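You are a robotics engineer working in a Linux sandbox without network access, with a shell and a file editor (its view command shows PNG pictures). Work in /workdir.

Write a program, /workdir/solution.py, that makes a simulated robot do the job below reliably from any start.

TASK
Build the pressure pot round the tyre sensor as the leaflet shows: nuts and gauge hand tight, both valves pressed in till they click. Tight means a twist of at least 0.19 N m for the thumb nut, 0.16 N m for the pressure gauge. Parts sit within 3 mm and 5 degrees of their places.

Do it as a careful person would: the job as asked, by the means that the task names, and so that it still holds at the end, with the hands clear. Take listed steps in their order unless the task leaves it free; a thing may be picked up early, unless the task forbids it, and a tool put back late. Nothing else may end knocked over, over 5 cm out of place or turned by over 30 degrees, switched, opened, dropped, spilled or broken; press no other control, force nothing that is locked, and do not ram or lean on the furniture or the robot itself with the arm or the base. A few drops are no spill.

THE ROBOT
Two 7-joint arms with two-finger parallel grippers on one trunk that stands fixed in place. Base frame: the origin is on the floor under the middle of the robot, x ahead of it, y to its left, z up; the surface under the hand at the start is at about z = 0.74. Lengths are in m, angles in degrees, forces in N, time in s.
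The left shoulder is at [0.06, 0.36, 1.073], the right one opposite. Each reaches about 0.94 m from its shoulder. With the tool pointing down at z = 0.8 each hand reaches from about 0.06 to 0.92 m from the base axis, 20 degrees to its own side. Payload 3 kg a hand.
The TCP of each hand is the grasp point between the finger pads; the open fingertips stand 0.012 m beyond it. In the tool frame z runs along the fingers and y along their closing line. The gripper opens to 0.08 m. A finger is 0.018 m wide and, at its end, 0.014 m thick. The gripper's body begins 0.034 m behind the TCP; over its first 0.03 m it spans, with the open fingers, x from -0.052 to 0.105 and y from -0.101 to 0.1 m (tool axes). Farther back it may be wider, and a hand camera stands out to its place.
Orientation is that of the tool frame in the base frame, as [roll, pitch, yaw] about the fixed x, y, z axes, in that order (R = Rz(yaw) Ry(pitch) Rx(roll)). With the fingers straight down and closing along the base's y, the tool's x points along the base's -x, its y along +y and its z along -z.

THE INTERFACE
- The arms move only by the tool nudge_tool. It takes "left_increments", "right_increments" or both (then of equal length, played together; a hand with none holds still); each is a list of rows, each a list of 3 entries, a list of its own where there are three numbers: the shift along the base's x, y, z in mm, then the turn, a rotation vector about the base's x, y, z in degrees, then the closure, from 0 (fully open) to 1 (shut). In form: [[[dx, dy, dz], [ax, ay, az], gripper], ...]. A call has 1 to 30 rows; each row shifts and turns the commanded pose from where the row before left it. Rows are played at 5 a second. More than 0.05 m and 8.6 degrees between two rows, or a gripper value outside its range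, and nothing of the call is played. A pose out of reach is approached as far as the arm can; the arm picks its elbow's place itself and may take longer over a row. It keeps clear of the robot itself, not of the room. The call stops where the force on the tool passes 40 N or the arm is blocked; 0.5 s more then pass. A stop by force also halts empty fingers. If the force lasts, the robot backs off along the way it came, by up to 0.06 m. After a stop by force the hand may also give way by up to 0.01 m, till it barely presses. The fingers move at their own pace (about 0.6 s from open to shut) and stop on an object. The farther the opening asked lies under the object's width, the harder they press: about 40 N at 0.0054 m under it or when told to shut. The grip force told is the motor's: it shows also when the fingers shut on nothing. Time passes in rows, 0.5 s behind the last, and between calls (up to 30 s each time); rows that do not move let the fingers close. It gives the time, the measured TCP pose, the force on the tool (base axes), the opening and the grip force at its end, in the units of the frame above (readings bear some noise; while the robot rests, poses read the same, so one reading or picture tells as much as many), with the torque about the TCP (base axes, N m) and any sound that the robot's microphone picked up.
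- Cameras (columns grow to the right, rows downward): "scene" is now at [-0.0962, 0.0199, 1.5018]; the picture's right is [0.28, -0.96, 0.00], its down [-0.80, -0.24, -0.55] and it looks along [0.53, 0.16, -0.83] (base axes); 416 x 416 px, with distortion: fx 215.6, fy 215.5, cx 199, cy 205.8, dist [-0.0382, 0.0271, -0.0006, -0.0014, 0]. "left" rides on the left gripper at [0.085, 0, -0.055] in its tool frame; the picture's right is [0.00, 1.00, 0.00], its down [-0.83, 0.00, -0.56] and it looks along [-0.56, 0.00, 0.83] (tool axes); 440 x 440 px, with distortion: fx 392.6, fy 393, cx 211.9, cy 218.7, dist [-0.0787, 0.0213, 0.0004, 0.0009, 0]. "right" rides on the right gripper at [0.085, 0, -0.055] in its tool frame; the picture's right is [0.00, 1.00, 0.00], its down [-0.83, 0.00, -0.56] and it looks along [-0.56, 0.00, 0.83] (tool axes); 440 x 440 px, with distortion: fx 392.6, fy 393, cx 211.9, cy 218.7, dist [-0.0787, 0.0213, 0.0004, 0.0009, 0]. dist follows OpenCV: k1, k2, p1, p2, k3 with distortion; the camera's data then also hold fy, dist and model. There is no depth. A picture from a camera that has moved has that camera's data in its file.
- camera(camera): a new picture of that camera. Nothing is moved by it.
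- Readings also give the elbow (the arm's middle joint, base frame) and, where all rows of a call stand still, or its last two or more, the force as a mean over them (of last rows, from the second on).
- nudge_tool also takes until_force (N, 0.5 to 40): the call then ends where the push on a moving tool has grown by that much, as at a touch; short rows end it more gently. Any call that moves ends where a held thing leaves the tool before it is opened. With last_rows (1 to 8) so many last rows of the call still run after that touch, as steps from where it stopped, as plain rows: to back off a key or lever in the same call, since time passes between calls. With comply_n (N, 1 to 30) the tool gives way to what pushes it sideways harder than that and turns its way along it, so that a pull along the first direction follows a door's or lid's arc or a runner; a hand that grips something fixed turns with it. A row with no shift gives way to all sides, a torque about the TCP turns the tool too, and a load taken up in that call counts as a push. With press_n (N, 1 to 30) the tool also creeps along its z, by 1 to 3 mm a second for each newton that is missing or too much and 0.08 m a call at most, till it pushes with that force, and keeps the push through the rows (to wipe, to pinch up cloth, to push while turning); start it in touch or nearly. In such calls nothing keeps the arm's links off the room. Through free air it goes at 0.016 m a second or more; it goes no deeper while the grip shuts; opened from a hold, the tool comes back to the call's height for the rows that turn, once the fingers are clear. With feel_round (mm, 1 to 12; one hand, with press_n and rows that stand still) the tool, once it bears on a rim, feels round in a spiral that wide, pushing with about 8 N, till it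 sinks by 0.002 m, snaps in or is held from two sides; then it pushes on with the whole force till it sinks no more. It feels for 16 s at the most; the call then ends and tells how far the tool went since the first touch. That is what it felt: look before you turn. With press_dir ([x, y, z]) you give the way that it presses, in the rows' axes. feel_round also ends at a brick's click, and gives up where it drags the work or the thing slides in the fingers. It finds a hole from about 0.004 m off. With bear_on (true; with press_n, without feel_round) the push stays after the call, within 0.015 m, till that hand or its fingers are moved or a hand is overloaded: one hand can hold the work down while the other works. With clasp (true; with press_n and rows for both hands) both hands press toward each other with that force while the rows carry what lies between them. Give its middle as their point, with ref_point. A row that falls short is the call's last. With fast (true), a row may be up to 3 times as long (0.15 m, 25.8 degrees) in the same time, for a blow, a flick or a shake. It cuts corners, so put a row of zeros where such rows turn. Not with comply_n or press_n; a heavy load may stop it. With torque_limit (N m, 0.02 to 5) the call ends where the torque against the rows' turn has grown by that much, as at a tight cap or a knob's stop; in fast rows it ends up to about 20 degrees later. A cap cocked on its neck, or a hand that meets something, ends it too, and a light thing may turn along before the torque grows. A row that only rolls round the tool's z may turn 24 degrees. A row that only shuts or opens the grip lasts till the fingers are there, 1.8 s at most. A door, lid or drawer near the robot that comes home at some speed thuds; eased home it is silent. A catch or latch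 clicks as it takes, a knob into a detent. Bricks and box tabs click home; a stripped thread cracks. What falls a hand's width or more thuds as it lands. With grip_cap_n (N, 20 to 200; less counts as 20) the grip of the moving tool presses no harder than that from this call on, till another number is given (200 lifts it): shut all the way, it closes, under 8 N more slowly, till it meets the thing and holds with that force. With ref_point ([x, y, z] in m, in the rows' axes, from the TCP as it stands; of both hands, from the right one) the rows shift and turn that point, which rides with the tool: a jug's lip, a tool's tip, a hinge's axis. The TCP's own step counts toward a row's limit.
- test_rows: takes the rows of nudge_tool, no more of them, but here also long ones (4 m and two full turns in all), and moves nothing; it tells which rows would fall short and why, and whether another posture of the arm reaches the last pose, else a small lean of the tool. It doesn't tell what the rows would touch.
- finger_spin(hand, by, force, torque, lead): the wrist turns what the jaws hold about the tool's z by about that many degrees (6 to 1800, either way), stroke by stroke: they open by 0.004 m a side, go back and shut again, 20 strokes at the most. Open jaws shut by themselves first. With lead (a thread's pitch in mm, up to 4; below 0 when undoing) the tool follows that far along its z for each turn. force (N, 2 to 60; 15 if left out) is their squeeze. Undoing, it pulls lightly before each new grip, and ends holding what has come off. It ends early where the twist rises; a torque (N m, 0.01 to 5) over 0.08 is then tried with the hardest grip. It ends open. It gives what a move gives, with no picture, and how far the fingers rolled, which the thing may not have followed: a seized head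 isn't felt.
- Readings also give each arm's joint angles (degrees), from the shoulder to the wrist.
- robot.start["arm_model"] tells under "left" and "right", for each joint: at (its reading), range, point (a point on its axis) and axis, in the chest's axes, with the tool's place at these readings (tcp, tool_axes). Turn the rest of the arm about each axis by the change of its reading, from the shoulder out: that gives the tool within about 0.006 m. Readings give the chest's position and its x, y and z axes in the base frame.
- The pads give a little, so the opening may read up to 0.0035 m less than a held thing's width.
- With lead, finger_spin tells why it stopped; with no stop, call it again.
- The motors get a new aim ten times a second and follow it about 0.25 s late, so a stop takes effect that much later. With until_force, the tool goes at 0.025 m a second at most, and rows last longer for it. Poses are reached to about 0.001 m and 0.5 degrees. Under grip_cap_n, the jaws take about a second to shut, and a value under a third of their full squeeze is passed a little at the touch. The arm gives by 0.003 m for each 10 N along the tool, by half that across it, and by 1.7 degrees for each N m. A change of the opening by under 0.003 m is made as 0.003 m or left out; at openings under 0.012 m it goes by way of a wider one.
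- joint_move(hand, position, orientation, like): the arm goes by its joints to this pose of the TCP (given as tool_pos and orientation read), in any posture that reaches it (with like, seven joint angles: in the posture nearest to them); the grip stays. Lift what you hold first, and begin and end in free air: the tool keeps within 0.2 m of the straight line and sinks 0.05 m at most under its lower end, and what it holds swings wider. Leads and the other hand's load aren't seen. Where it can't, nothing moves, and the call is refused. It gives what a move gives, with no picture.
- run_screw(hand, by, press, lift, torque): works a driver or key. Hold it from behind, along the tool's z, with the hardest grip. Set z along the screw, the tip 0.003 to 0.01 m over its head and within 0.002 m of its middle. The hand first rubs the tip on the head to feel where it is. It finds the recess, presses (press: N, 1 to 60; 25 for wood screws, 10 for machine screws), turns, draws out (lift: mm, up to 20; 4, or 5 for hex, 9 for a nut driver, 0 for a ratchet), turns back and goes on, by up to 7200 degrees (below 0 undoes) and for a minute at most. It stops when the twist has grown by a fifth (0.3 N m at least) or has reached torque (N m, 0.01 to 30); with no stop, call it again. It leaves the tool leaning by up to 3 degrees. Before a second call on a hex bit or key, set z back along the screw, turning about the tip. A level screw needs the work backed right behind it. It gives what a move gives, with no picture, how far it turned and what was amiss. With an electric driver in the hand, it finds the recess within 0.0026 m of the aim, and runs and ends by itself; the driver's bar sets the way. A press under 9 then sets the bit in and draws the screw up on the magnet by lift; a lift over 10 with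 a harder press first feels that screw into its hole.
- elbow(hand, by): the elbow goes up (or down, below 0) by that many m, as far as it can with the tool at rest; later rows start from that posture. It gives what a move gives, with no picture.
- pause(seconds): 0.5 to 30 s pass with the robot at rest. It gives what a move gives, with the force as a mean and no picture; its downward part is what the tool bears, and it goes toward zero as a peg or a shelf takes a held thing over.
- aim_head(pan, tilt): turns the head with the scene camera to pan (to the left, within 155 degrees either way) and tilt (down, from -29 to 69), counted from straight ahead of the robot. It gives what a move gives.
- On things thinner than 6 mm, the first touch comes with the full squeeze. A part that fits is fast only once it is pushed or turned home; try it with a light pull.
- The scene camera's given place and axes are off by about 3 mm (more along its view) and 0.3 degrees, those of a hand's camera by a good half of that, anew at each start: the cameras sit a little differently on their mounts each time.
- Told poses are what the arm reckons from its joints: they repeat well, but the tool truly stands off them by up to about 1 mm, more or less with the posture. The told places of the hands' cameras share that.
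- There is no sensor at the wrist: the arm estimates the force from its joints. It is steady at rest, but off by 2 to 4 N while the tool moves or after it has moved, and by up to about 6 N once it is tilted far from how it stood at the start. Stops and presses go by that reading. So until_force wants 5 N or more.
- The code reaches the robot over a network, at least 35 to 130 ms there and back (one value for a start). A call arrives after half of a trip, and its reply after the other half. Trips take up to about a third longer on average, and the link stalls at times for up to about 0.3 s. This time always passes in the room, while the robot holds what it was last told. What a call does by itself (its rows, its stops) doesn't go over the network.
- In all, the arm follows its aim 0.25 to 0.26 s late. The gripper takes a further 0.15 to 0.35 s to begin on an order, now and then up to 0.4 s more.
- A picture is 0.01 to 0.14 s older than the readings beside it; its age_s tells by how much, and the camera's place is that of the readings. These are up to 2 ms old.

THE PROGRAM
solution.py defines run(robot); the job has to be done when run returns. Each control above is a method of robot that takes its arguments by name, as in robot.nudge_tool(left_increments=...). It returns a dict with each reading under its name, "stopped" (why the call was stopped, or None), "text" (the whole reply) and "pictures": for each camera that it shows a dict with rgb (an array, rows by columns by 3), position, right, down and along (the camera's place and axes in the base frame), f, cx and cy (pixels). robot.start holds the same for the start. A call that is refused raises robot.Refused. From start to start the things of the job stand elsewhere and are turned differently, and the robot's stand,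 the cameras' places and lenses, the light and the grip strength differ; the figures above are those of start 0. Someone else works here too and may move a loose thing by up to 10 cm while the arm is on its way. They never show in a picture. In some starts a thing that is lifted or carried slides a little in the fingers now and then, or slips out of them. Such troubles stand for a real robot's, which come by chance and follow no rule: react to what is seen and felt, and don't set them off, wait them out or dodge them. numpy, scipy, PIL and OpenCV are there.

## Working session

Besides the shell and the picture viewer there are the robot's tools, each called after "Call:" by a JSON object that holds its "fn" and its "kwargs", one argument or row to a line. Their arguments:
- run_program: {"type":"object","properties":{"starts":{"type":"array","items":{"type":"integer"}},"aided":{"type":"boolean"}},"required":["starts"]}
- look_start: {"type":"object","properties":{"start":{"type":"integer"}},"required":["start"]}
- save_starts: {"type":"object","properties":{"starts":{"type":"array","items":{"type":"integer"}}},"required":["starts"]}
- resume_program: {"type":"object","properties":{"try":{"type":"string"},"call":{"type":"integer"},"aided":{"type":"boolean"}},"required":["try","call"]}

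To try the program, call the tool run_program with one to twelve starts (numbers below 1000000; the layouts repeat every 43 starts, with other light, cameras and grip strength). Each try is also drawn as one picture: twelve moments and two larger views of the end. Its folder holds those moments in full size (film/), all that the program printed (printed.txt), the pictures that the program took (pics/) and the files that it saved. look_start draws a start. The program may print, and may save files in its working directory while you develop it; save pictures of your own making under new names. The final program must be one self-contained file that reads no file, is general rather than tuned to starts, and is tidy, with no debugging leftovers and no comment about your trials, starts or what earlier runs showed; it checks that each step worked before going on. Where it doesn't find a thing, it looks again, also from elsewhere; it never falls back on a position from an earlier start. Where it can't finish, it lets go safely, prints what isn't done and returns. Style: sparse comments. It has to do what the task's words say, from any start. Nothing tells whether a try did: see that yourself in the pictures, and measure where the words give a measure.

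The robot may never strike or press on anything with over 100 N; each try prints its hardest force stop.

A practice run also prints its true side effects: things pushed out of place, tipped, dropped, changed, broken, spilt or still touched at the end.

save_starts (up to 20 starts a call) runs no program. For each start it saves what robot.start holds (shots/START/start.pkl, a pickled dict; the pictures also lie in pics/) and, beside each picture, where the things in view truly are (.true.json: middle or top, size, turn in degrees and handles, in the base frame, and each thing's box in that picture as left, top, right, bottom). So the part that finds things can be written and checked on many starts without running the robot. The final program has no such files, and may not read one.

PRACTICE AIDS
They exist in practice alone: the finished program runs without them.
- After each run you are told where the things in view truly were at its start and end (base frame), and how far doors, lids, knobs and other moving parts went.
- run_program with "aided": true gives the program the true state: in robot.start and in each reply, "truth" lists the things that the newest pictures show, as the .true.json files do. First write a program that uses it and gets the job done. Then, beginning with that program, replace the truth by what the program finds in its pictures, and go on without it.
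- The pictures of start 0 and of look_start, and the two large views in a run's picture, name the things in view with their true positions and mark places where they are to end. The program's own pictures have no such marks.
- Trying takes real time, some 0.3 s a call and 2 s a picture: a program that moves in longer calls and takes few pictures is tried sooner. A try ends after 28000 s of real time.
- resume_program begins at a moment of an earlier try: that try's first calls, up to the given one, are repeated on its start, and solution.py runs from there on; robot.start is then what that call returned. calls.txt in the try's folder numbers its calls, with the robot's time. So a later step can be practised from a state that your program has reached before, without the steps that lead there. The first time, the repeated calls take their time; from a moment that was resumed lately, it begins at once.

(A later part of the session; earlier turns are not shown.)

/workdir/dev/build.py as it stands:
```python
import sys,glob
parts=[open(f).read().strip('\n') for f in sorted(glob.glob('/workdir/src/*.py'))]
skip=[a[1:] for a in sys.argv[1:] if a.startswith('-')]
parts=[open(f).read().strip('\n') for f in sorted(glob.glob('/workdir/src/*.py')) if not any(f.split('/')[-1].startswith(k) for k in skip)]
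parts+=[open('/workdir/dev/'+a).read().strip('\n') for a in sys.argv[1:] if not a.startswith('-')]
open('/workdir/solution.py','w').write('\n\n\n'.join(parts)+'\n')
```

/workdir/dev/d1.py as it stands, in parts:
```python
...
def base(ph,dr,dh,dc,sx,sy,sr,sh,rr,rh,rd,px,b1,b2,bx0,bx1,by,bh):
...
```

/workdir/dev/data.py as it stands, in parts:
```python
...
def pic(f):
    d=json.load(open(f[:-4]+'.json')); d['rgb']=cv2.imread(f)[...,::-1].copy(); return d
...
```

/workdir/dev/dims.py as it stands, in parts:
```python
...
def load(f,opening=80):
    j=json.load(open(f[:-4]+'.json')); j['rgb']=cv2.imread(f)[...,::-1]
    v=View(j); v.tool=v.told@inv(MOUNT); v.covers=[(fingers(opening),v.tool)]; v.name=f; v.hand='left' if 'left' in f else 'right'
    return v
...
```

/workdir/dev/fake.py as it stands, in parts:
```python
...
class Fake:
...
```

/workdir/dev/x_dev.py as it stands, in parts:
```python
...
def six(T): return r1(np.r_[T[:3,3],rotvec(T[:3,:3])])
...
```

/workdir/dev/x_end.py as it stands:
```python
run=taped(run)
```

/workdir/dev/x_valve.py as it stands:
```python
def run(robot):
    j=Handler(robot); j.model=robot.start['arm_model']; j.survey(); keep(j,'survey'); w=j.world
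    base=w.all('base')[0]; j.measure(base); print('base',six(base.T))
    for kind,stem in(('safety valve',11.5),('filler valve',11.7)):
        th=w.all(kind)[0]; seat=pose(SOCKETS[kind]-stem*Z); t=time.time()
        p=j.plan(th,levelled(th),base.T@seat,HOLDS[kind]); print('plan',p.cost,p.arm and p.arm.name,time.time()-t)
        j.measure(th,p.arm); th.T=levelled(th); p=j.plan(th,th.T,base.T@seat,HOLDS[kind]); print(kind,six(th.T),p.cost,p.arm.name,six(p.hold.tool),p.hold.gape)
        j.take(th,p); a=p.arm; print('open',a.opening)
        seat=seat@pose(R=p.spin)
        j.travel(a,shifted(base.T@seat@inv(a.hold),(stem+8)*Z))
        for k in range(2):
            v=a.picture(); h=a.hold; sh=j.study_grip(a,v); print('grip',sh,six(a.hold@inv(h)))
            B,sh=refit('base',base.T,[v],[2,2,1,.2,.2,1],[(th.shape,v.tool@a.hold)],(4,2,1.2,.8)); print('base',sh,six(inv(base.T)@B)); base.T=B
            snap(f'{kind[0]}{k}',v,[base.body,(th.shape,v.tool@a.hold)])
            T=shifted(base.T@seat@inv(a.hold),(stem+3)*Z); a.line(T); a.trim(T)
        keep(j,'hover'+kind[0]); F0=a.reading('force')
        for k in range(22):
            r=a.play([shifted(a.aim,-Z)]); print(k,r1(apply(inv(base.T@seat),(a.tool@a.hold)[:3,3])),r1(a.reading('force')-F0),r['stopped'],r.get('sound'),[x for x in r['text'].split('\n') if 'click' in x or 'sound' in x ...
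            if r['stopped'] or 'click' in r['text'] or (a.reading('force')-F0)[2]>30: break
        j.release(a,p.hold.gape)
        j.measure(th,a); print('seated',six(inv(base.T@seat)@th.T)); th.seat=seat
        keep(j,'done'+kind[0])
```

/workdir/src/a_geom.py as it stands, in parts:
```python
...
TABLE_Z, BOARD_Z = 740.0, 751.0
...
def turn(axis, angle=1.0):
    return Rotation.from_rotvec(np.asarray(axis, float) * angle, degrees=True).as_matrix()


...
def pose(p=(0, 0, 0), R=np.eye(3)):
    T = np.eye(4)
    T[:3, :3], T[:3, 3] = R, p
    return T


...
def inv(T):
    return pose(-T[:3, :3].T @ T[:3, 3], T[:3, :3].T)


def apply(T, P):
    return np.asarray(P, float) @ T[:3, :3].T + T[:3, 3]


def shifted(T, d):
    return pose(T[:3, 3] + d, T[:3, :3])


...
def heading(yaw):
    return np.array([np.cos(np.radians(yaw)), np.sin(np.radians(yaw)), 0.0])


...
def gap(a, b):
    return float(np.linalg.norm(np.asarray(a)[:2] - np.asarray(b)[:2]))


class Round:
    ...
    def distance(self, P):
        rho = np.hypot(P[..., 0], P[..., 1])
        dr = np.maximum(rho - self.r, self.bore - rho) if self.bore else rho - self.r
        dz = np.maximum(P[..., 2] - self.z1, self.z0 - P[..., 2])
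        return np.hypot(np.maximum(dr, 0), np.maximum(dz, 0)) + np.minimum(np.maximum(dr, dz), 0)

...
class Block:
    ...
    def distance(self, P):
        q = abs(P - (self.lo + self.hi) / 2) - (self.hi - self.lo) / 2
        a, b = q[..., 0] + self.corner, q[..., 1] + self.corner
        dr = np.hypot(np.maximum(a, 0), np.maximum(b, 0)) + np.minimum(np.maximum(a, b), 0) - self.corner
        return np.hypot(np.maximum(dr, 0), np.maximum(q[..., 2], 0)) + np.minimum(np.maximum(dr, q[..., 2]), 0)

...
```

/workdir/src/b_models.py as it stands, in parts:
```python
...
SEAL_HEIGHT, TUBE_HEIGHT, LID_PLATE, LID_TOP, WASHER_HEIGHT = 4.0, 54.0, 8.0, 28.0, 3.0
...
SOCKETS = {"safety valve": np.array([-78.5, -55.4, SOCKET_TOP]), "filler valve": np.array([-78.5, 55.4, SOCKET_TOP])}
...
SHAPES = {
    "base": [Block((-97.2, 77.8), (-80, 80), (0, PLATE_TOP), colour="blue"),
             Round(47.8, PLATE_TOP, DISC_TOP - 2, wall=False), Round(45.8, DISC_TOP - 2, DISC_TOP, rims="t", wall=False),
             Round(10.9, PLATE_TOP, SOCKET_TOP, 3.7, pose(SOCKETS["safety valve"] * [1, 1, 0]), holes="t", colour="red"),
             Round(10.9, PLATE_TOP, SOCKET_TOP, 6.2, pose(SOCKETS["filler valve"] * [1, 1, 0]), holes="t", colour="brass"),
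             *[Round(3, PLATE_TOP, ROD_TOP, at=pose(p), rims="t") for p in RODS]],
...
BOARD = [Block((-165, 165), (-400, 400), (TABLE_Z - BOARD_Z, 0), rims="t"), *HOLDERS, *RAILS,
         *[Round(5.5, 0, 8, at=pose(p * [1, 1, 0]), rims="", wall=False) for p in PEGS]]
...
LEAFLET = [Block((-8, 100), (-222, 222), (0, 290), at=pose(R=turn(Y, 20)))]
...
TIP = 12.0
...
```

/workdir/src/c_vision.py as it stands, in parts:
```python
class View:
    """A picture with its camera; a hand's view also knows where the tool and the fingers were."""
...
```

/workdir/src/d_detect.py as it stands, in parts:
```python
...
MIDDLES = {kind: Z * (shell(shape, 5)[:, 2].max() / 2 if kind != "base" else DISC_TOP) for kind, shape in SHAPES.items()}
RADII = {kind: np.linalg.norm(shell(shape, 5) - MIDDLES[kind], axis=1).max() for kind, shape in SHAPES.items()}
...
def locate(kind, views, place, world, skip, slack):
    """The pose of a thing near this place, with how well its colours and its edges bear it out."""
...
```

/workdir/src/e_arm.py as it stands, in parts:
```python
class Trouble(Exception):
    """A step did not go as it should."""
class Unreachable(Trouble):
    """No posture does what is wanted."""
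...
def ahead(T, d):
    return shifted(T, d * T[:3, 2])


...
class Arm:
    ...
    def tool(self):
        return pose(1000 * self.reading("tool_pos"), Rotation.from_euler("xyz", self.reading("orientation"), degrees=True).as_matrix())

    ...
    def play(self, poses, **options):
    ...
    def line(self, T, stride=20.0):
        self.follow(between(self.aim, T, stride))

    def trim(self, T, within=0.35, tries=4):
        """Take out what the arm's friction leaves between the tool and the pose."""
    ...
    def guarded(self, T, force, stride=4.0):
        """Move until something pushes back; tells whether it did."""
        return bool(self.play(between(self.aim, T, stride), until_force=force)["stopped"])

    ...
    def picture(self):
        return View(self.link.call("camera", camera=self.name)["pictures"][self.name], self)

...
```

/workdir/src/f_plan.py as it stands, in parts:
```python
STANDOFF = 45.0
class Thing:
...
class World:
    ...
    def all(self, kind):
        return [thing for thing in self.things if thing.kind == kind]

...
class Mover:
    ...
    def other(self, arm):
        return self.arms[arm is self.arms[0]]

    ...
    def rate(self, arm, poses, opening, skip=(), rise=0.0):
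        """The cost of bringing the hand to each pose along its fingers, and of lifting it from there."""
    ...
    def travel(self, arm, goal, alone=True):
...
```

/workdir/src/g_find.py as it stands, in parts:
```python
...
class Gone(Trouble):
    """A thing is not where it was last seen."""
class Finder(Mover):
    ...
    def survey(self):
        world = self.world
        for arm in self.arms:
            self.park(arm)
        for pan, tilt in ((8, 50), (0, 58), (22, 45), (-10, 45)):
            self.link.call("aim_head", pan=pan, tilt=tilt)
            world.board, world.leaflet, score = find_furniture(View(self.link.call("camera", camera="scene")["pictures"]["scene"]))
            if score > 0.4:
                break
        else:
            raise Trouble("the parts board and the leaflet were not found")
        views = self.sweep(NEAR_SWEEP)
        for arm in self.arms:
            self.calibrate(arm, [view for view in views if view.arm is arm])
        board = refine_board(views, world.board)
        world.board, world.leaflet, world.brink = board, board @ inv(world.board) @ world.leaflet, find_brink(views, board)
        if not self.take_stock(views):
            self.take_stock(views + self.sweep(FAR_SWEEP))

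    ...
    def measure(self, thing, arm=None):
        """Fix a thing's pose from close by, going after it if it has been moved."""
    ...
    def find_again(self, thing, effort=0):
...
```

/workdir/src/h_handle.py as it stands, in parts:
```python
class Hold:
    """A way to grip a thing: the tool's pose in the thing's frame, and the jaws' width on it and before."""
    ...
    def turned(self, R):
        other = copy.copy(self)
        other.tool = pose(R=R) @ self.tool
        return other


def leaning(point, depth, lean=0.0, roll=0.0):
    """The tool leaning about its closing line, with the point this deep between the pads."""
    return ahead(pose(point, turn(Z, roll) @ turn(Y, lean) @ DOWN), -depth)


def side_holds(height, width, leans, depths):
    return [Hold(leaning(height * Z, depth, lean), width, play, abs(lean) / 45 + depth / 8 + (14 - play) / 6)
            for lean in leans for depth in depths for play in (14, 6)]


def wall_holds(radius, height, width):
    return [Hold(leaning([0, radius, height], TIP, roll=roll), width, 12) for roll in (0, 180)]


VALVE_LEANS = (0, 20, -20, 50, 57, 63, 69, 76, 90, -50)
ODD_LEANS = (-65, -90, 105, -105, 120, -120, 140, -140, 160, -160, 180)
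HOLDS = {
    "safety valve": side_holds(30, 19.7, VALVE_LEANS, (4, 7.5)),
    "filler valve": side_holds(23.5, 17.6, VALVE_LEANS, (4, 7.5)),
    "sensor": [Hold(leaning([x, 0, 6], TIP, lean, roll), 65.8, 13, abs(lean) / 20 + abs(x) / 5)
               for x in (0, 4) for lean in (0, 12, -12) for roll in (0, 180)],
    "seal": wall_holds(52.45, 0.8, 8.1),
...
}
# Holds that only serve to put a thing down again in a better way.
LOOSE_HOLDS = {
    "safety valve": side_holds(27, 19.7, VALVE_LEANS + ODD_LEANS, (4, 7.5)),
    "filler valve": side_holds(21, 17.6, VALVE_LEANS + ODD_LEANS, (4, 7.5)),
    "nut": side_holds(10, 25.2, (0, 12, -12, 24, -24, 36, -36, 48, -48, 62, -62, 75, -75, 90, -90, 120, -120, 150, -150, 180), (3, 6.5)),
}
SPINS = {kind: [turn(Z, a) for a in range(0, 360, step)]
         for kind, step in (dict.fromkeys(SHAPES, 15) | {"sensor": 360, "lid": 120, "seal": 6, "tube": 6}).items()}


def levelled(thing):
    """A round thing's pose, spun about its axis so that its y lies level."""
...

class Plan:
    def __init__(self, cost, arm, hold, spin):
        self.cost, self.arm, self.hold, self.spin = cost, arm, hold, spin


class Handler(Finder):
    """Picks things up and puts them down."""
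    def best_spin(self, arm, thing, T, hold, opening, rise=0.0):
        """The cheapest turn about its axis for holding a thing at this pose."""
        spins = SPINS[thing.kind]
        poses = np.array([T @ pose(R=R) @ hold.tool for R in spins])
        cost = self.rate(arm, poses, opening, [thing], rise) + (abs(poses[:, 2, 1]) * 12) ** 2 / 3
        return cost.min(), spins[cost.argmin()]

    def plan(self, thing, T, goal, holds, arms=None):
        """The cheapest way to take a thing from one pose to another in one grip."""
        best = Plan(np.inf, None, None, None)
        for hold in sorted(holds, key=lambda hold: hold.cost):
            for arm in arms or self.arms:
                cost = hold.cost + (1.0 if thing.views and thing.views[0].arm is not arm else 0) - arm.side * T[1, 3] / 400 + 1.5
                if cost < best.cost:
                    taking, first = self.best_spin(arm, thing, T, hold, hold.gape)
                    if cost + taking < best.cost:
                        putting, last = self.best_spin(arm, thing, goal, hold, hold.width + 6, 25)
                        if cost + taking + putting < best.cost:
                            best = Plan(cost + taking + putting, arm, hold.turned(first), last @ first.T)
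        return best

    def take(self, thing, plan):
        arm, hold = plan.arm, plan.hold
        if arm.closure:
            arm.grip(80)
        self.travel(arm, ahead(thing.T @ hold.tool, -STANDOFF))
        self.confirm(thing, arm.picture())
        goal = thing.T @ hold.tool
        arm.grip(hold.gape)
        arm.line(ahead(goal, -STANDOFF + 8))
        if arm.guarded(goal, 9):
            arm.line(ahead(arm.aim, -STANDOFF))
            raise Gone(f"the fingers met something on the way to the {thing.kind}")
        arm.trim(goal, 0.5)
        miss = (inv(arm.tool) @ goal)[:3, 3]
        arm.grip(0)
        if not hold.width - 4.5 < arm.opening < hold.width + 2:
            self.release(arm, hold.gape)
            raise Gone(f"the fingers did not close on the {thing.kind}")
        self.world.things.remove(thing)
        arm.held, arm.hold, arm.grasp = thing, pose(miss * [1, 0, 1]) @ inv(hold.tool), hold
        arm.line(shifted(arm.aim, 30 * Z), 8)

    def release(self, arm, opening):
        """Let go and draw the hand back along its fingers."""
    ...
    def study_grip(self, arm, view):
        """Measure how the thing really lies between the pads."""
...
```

```bash
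cd /workdir; python3 - <<'E'
s=open('src/h_handle.py').read()
i=s.index("# Holds that only serve"); j=s.index("SPINS =")
s=s[:i]+'''# Holds that only serve to put a thing down again in a better way.
LOOSE_HOLDS = {
    "safety valve": side_holds(28, 19.7, ODD_LEANS, (4, 7.5)) + side_holds(17, 15.7, (-90, 90), (7.5,))
    + side_holds(0, 6.8, (-90, 90), (8.5,)) + end_holds(37.7),
    "filler valve": side_holds(21, 17.6, ODD_LEANS, (4, 7.5)) + side_holds(13, 17.6, (-90, 90), (7.5,))
    + side_holds(41, 7.2, (-90, 90), (7.5,)) + end_holds(47.7),
    "nut": side_holds(10, 25.2, [s * a for a in (12, 24, 36, 48, 62, 75, 90, 110, 130, 155, 180) for s in (1, -1)], (3, 6.5)),
    "gauge": side_holds(30, 50.4, (-90, -65, -50, -25, 25, 50, 65, 90), (2,)),
    "sensor": [Hold(leaning([0, y, 5], TIP, roll=roll), 29.2, 10, 1) for y in (-20, 20) for roll in (90, 270)],
}
'''+s[j:]
s=s.replace('''def wall_holds(''','''def end_holds(length):
    across = np.array([[0, 0, 1], [1, 0, 0], [0, 1, 0]]) @ turn(Z, 0)
    return [Hold(ahead(pose(length / 2 * Z, across @ turn(Z, roll)), -8), length, 10, 2.5) for roll in (0, 180)]


def wall_holds(''')
s=s.replace("np.array([[0, 0, 1], [1, 0, 0], [0, 1, 0]]) @ turn(Z, 0)","np.array([Y, Z, X]).T")
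s=s.replace("Hold(leaning(height * Z, depth, lean), width, play, abs(lean) / 45 + depth / 8 + (14 - play) / 6)","Hold(leaning(height * Z, depth, lean), width, play, min(abs(lean), 90) / 45 + depth / 8 + (14 - play) / 6)")
s=s.replace("ODD_LEANS = (-65, -90, 105, -105, 120, -120, 140, -140, 160, -160, 180)","ODD_LEANS = (-65, -90, 110, -110, 135, -135, 155, -155, 180)")
s=s.replace('''        if arm.guarded(goal, 9):
            arm.line(ahead(arm.aim, -STANDOFF))
            raise Gone(f"the fingers met something on the way to the {thing.kind}")
        arm.trim(goal, 0.5)
''','''        if not arm.guarded(goal, 9):
            arm.trim(goal, 0.5, 2)
        elif np.linalg.norm(arm.tool[:3, 3] - goal[:3, 3]) < 2.5:
            arm.play([ahead(arm.aim, -1)])
        else:
            self.release(arm, hold.gape)
            raise Gone(f"the fingers met something on the way to the {thing.kind}")
''')
s=s.replace('''    def take(self, thing, plan):''','''    def free_spots(self, thing):
        """Roomy places on the board, and on the lid once it is on."""
        world = self.world
        grid = apply(world.board, np.mgrid[-125:126:25, -350:351:25, :1].reshape(3, -1).T)
        bodies = [(BOARD[1:], world.board), (LEAFLET, world.leaflet)] + [other.body for other in world.things if other is not thing]
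        room = np.minimum(distance(grid + 6 * Z, bodies), distance(grid + 60 * Z, bodies)) - RADII[thing.kind]
        merit = np.minimum(room, 70) - 0.12 * np.linalg.norm(grid[:, :2] - [480, 0], axis=1) - 0.3 * np.maximum(0, 25 - np.linalg.norm(grid - thing.centre, axis=1))
        spots = []
        for k in np.argsort(-merit):
            if room[k] > 12 and len(spots) < 3 and all(gap(grid[k], spot) > 110 for spot in spots):
                spots.append(grid[k])
        lids = [lid for lid in world.all("lid") if lid.seat is not None and thing.kind == "nut"]
        return spots + [apply(lid.T, 38 * heading(a) + LID_PLATE * Z) for lid in lids for a in (60, 180, 300)]

    def plan_restage(self, thing, goal):
        """The cheapest way to lay a thing down where it can be gripped for its goal, and its pose at letting go."""
        kind = thing.kind
        takes = []
        for hold in HOLDS[kind] + LOOSE_HOLDS.get(kind, []):
            for arm in self.arms:
                cost, spin = self.best_spin(arm, thing, thing.T, hold, hold.gape)
                if np.isfinite(cost):
                    takes.append((cost + hold.cost, arm, hold, spin))
        takes.sort(key=lambda take: take[0])
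        lying = "valve" in kind
        tips = (0, 12, -12, 24, -24) if lying or kind == "nut" else (0,)
        best, final, onward = Plan(np.inf, None, None, None), None, {}
        for number, spot in enumerate(self.free_spots(thing)):
            options = [(yaw, side, tip) for yaw in range(0, 360, 30) for side in ((90, -90) if lying else (0,)) for tip in tips]
            poses = np.array([standing(kind, turn(Z, yaw) @ turn(Y, side + tip), spot) for yaw, side, tip in options])
            for cost, arm, hold, spin in takes[:30]:
                if cost + 1 > best.cost:
                    break
                total = cost + number / 3 + self.rate(arm, poses @ hold.tool, hold.width + 6, [thing], 25)
                total += np.array([abs(tip) * (0.6 if spot[2] > BOARD_Z + 5 else 0.15) for _, _, tip in options])
                for k in np.argsort(total)[:6]:
                    if total[k] + 1 > best.cost:
                        break
                    yaw, side, _ = options[k]
                    key = number, (yaw + side) % 360 if lying or kind in ("sensor", "lid") else 0
                    if key not in onward:
                        onward[key] = self.plan(thing, standing(kind, turn(Z, yaw) @ turn(Y, side), spot), goal).cost
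                    if total[k] + onward[key] < best.cost:
                        best, final = Plan(total[k] + onward[key], arm, hold.turned(spin), spin.T), poses[k] @ pose(R=spin.T)
        return best, final

    def fetch(self, thing, goal):
        """Get the thing into a hand so that it can be put at its goal; gives the spin that it is to have there."""
        for _ in range(8):
            try:
                self.measure(thing, self.plan(thing, levelled(thing), goal).arm)
                thing.T = levelled(thing)
                plan = self.plan(thing, thing.T, goal)
                if plan.cost > 9:
                    detour, final = self.plan_restage(thing, goal)
                    if detour.cost < plan.cost:
                        self.take(thing, detour)
                        self.set_down(detour.arm, final)
                        continue
                if not plan.arm:
                    raise Unreachable(f"there is no way to grip the {thing.kind}")
                self.take(thing, plan)
                return plan
            except Gone:
                self.find_again(thing)
        raise Trouble(f"the {thing.kind} could not be picked up")

    def set_down(self, arm, T):
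        self.travel(arm, shifted(T @ inv(arm.hold), 20 * Z))
        self.study_grip(arm, arm.picture())
        goal = T @ inv(arm.hold)
        arm.line(shifted(goal, 6 * Z))
        arm.guarded(shifted(goal, -1.5 * Z), 5, 1.5)
        self.release(arm, arm.grasp.gape)

    def take(self, thing, plan):''')
s=s.replace('''    def plan(self, thing, T, goal, holds, arms=None):''','''    def plan(self, thing, T, goal):''')
s=s.replace("sorted(holds, key","sorted(HOLDS[thing.kind], key").replace("for arm in arms or self.arms:","for arm in self.arms:")
s=s.replace('''class Plan:''','''def standing(kind, R, spot):
    """The pose of a thing that touches the surface at this spot in this attitude."""
    low = (np.vstack([apply(piece.at, piece.corners) for piece in SHAPES[kind]]) @ R.T)[:, 2].min()
    return pose(spot - (R @ MIDDLES[kind]) * [1, 1, 0] - low * Z, R)


class Plan:''')
s=s.replace(" - 0.3 * np.maximum(0, 25 - np.linalg.norm(grid - thing.centre, axis=1))","")
open('src/h_handle.py','w').write(s)
s=open('dev/x_valve.py').read()
i=s.index("        p=j.plan(th,lev"); k=s.index("        seat=seat@")
s=s[:i]+"        p=j.fetch(th,base.T@seat); a=p.arm; print(kind,p.cost,a.name,six(p.hold.tool),p.hold.gape,'open',a.opening)\n"+s[k:]
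open('dev/x_valve.py','w').write(s)
E
python3 dev/build.py x_dev.py x_valve.py x_end.py; python3 -c "import solution"; cd dev;  python3 - <<'E'
from data import *
import time
d=pickle.load(open('../runs/014_start0/survey.pkl','rb')); 
from fake import Fake
j=Handler(Fake(0)); w=j.world; w.board,w.leaflet,w.brink=d['world']; w.things=[Thing(k,T) for k,T,_ in d['things']]
th=w.all('safety valve')[0]
F=sorted(glob.glob('../runs/014_start0/pics/*right.png'))[-2:]; a=NS(opening=79.9,mount=d['arms'][0][0],tint=d['arms'][0][1])
V=[View(pic(f),a) for f in F]; th.T,c,e=locate(th.kind,V,th.centre,w,[th],25); th.T=levelled(th)
t=time.time(); p,fin=j.plan_restage(th,w.all('base')[0].T@pose(SOCKETS[th.kind]-11.5*Z)); print(time.time()-t,p.cost,p.arm.name,p.hold.width,p.hold.gape,(th.T@p.hold.tool).round(1),fin.round(1),(fin@p.hold.tool).round(1),sep='\n')
E
```

```text
20.587395906448364
7.204163215172705
left
19.7
33.7
[[ 2.000e-01  1.000e+00 -0.000e+00  4.683e+02]
 [ 1.000e+00 -2.000e-01 -1.000e-01 -1.870e+02]
 [-1.000e-01  0.000e+00 -1.000e+00  7.672e+02]
 [ 0.000e+00  0.000e+00  0.000e+00  1.000e+00]]
[[ 0.000e+00  9.000e-01  5.000e-01  4.049e+02]
 [-0.000e+00  5.000e-01 -9.000e-01 -1.122e+02]
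 [-1.000e+00  0.000e+00  0.000e+00  7.608e+02]
 [ 0.000e+00  0.000e+00  0.000e+00  1.000e+00]]
[[-5.000e-01  9.000e-01  0.000e+00  4.189e+02]
 [ 9.000e-01  5.000e-01  0.000e+00 -1.364e+02]
 [ 0.000e+00  0.000e+00 -1.000e+00  7.683e+02]
 [ 0.000e+00  0.000e+00  0.000e+00  1.000e+00]]
```

Call:
{"fn": "run_program", "kwargs": {
  "starts": [0],
  "aided": true
}}

```text
start 0: the program crashed; ended at 174 s after 98 calls; force stops 0; side effects: none; picture: runs/015_start0/film.png
truly, at the start (base frame, m): pot base middle [0.494, 0.126, 0.804], turned -87.0 degrees; sealed tyre sensor middle [0.353, 0.265, 0.764], turned 69.0 degrees; rubber seal middle [0.574, 0.46, 0.761], turned -87.0 degrees; pot tube middle [0.572, 0.297, 0.778], turned -20.0 degrees; rubber seal middle [0.424, 0.453, 0.761], turned -87.0 degrees; pot lid middle [0.599, -0.06, 0.773], turned -87.0 degrees; thick washer middle [0.475, -0.025, 0.76], turned -87.0 degrees; thick washer middle [0.477, -0.08, 0.76], turned -87.0 degrees; thick washer middle [0.48, -0.135, 0.76], turned -87.0 degrees; thumb nut middle [0.366, -0.184, 0.758], turned -163.0 degrees; thumb nut middle [0.47, 0.258, 0.758], turned 0.0 degrees; thumb nut middle [0.373, 0.101, 0.758], turned 101.0 degrees; pressure gauge middle [0.613, -0.199, 0.776], turned -87.0 degrees; filler valve middle [0.394, -0.035, 0.76], turned -116.0 degrees; safety valve middle [0.47, -0.178, 0.76], turned 79.0 degrees; beige parts board middle [0.503, 0.126, 0.753], turned -87.0 degrees
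truly, at the end (base frame, m): pot base middle [0.494, 0.126, 0.804], turned -87.0 degrees; sealed tyre sensor middle [0.353, 0.265, 0.764], turned 69.0 degrees; rubber seal middle [0.574, 0.46, 0.761], turned -87.0 degrees; pot tube middle [0.572, 0.297, 0.778], turned -20.0 degrees; rubber seal middle [0.424, 0.453, 0.761], turned -87.0 degrees; pot lid middle [0.599, -0.06, 0.773], turned -87.0 degrees; thick washer middle [0.48, -0.135, 0.76], turned -87.0 degrees; thumb nut middle [0.366, -0.184, 0.758], turned -163.0 degrees; thumb nut middle [0.47, 0.258, 0.758], turned 0.0 degrees; thumb nut middle [0.373, 0.101, 0.758], turned 101.0 degrees; safety valve middle [0.428, 0.068, 0.793], turned -81.0 degrees; beige parts board middle [0.503, 0.126, 0.753], turned -87.0 degrees; pressure pot leaflet middle [0.827, 0.058, 0.873], turned -90.0 degrees
KEPT survey t 26.6
base [503.8, 125.8, 752.2, 0.1, 0.2, 2.1]
safety valve 5.004516062124868 right [-7.0, 0.0, 32.7, 148.3, -0.0, 102.0] 33.7 open 18.3
grip 0.729399233722195 [-1.8, -0.0, 0.3, -0.1, 0.1, -0.2]
base 0.8245510253306775 [0.2, 0.4, -0.2, -0.4, 0.1, 0.3]
grip 0.745434201882823 [-0.3, 0.0, 0.2, -0.1, -0.1, -0.1]
base 0.8272885405073276 [0.2, -0.2, -0.0, -0.1, 0.0, 0.0]
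KEPT hovers t 152.3
0 [0.5, -0.4, 13.7] [0.3, -0.4, -0.6] None None []
1 [0.3, -0.3, 12.9] [-1.1, 0.1, 0.9] None None []
2 [0.3, -0.3, 11.7] [-1.2, 1.1, 0.8] None None []
3 [0.4, -0.2, 10.6] [-0.1, 1.7, 1.6] None None []
4 [0.5, -0.3, 9.6] [-1.7, 1.4, 1.6] None None []
5 [0.6, -0.2, 9.1] [-2.2, 0.4, 2.9] None None []
6 [0.6, -0.2, 8.5] [-2.2, 0.3, 4.8] None None []
7 [0.6, -0.3, 7.6] [-2.4, 0.7, 6.4] None None []
8 [0.6, -0.4, 7.3] [-2.5, 0.5, 7.4] None None []
9 [0.5, -0.2, 6.7] [-2.7, 0.0, 9.5] None None []
10 [0.5, -0.3, 4.8] [-2.0, 0.6, 7.3] None None []
11 [0.5, -0.3, 4.6] [-2.0, 1.0, 8.1] None None []
12 [0.4, -0.2, 4.2] [-2.5, 0.5, 10.3] None None []
13 [0.7, -0.1, 3.8] [-2.9, -0.8, 13.9] None None []
14 [0.8, -0.3, 3.5] [-1.6, -0.2, 14.0] None None []
15 [0.8, -1.3, 3.1] [-1.8, -0.6, 17.1] None None []
16 [0.7, -1.3, 2.9] [-0.5, 1.3, 16.7] None None []
17 [0.5, -1.5, 2.6] [-1.1, -1.0, 18.7] None None []
18 [0.6, -1.8, 2.3] [-1.8, 0.5, 20.4] None None []
19 [0.7, -2.2, 1.8] [-2.5, 0.3, 23.7] None None []
20 [0.6, -2.3, 1.5] [-1.1, -0.8, 24.0] None None []
21 [0.6, -2.1, 0.5] [-1.3, 0.6, 23.7] None None []
Traceback (most recent call last):
  File "solution.py", line 1437, in run
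    if getattr(robot,'offline',0): return fn(robot)
                                          ~~^^^^^^^
  File "solution.py", line 1461, in run
    j.release(a,p.hold.gape)
    ~~~~~~~~~^^^^^^^^^^^^^^^
  File "solution.py", line 1392, in release
    arm.line(ahead(arm.aim, -14), 7)
    ~~~~~~~~^^^^^^^^^^^^^^^^^^^^^^^^
  File "solution.py", line 859, in line
    self.follow(between(self.aim, T, stride))
    ~~~~~~~~~~~^^^^^^^^^^^^^^^^^^^^^^^^^^^^^^
  File "solution.py", line 856, in follow
    raise Trouble(f"the {self.name} hand did not get there: {reply['stopped']}")
<run_path>.Trouble: the right hand did not get there: None
```

```bash
cd /workdir; ls; wc -l src/* dev/*
```

```text
dev
pics
runs
shots
solution.py
src
start0
v
   233 src/a_geom.py
    62 src/b_models.py
   157 src/c_vision.py
   267 src/d_detect.py
   161 src/e_arm.py
   189 src/f_plan.py
    98 src/g_find.py
   222 src/h_handle.py
     6 dev/build.py
    17 dev/d1.py
    31 dev/d2.py
    23 dev/d3.py
    35 dev/d4.py
    13 dev/d5.py
    42 dev/data.py
    51 dev/dims.py
    28 dev/fake.py
    26 dev/lay.py
    16 dev/lay2.py
    38 dev/lib0.py
    15 dev/mont.py
    25 dev/replay.py
     9 dev/t1.py
    23 dev/t2.py
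    15 dev/t3.py
     6 dev/t4.py
    14 dev/t5.py
    20 dev/t6.py
    10 dev/t7.py
    13 dev/t8.py
    24 dev/t9.py
    26 dev/vw.py
    29 dev/x_collect.py
    36 dev/x_dev.py
     1 dev/x_end.py
    20 dev/x_valve.py
  2001 total
```

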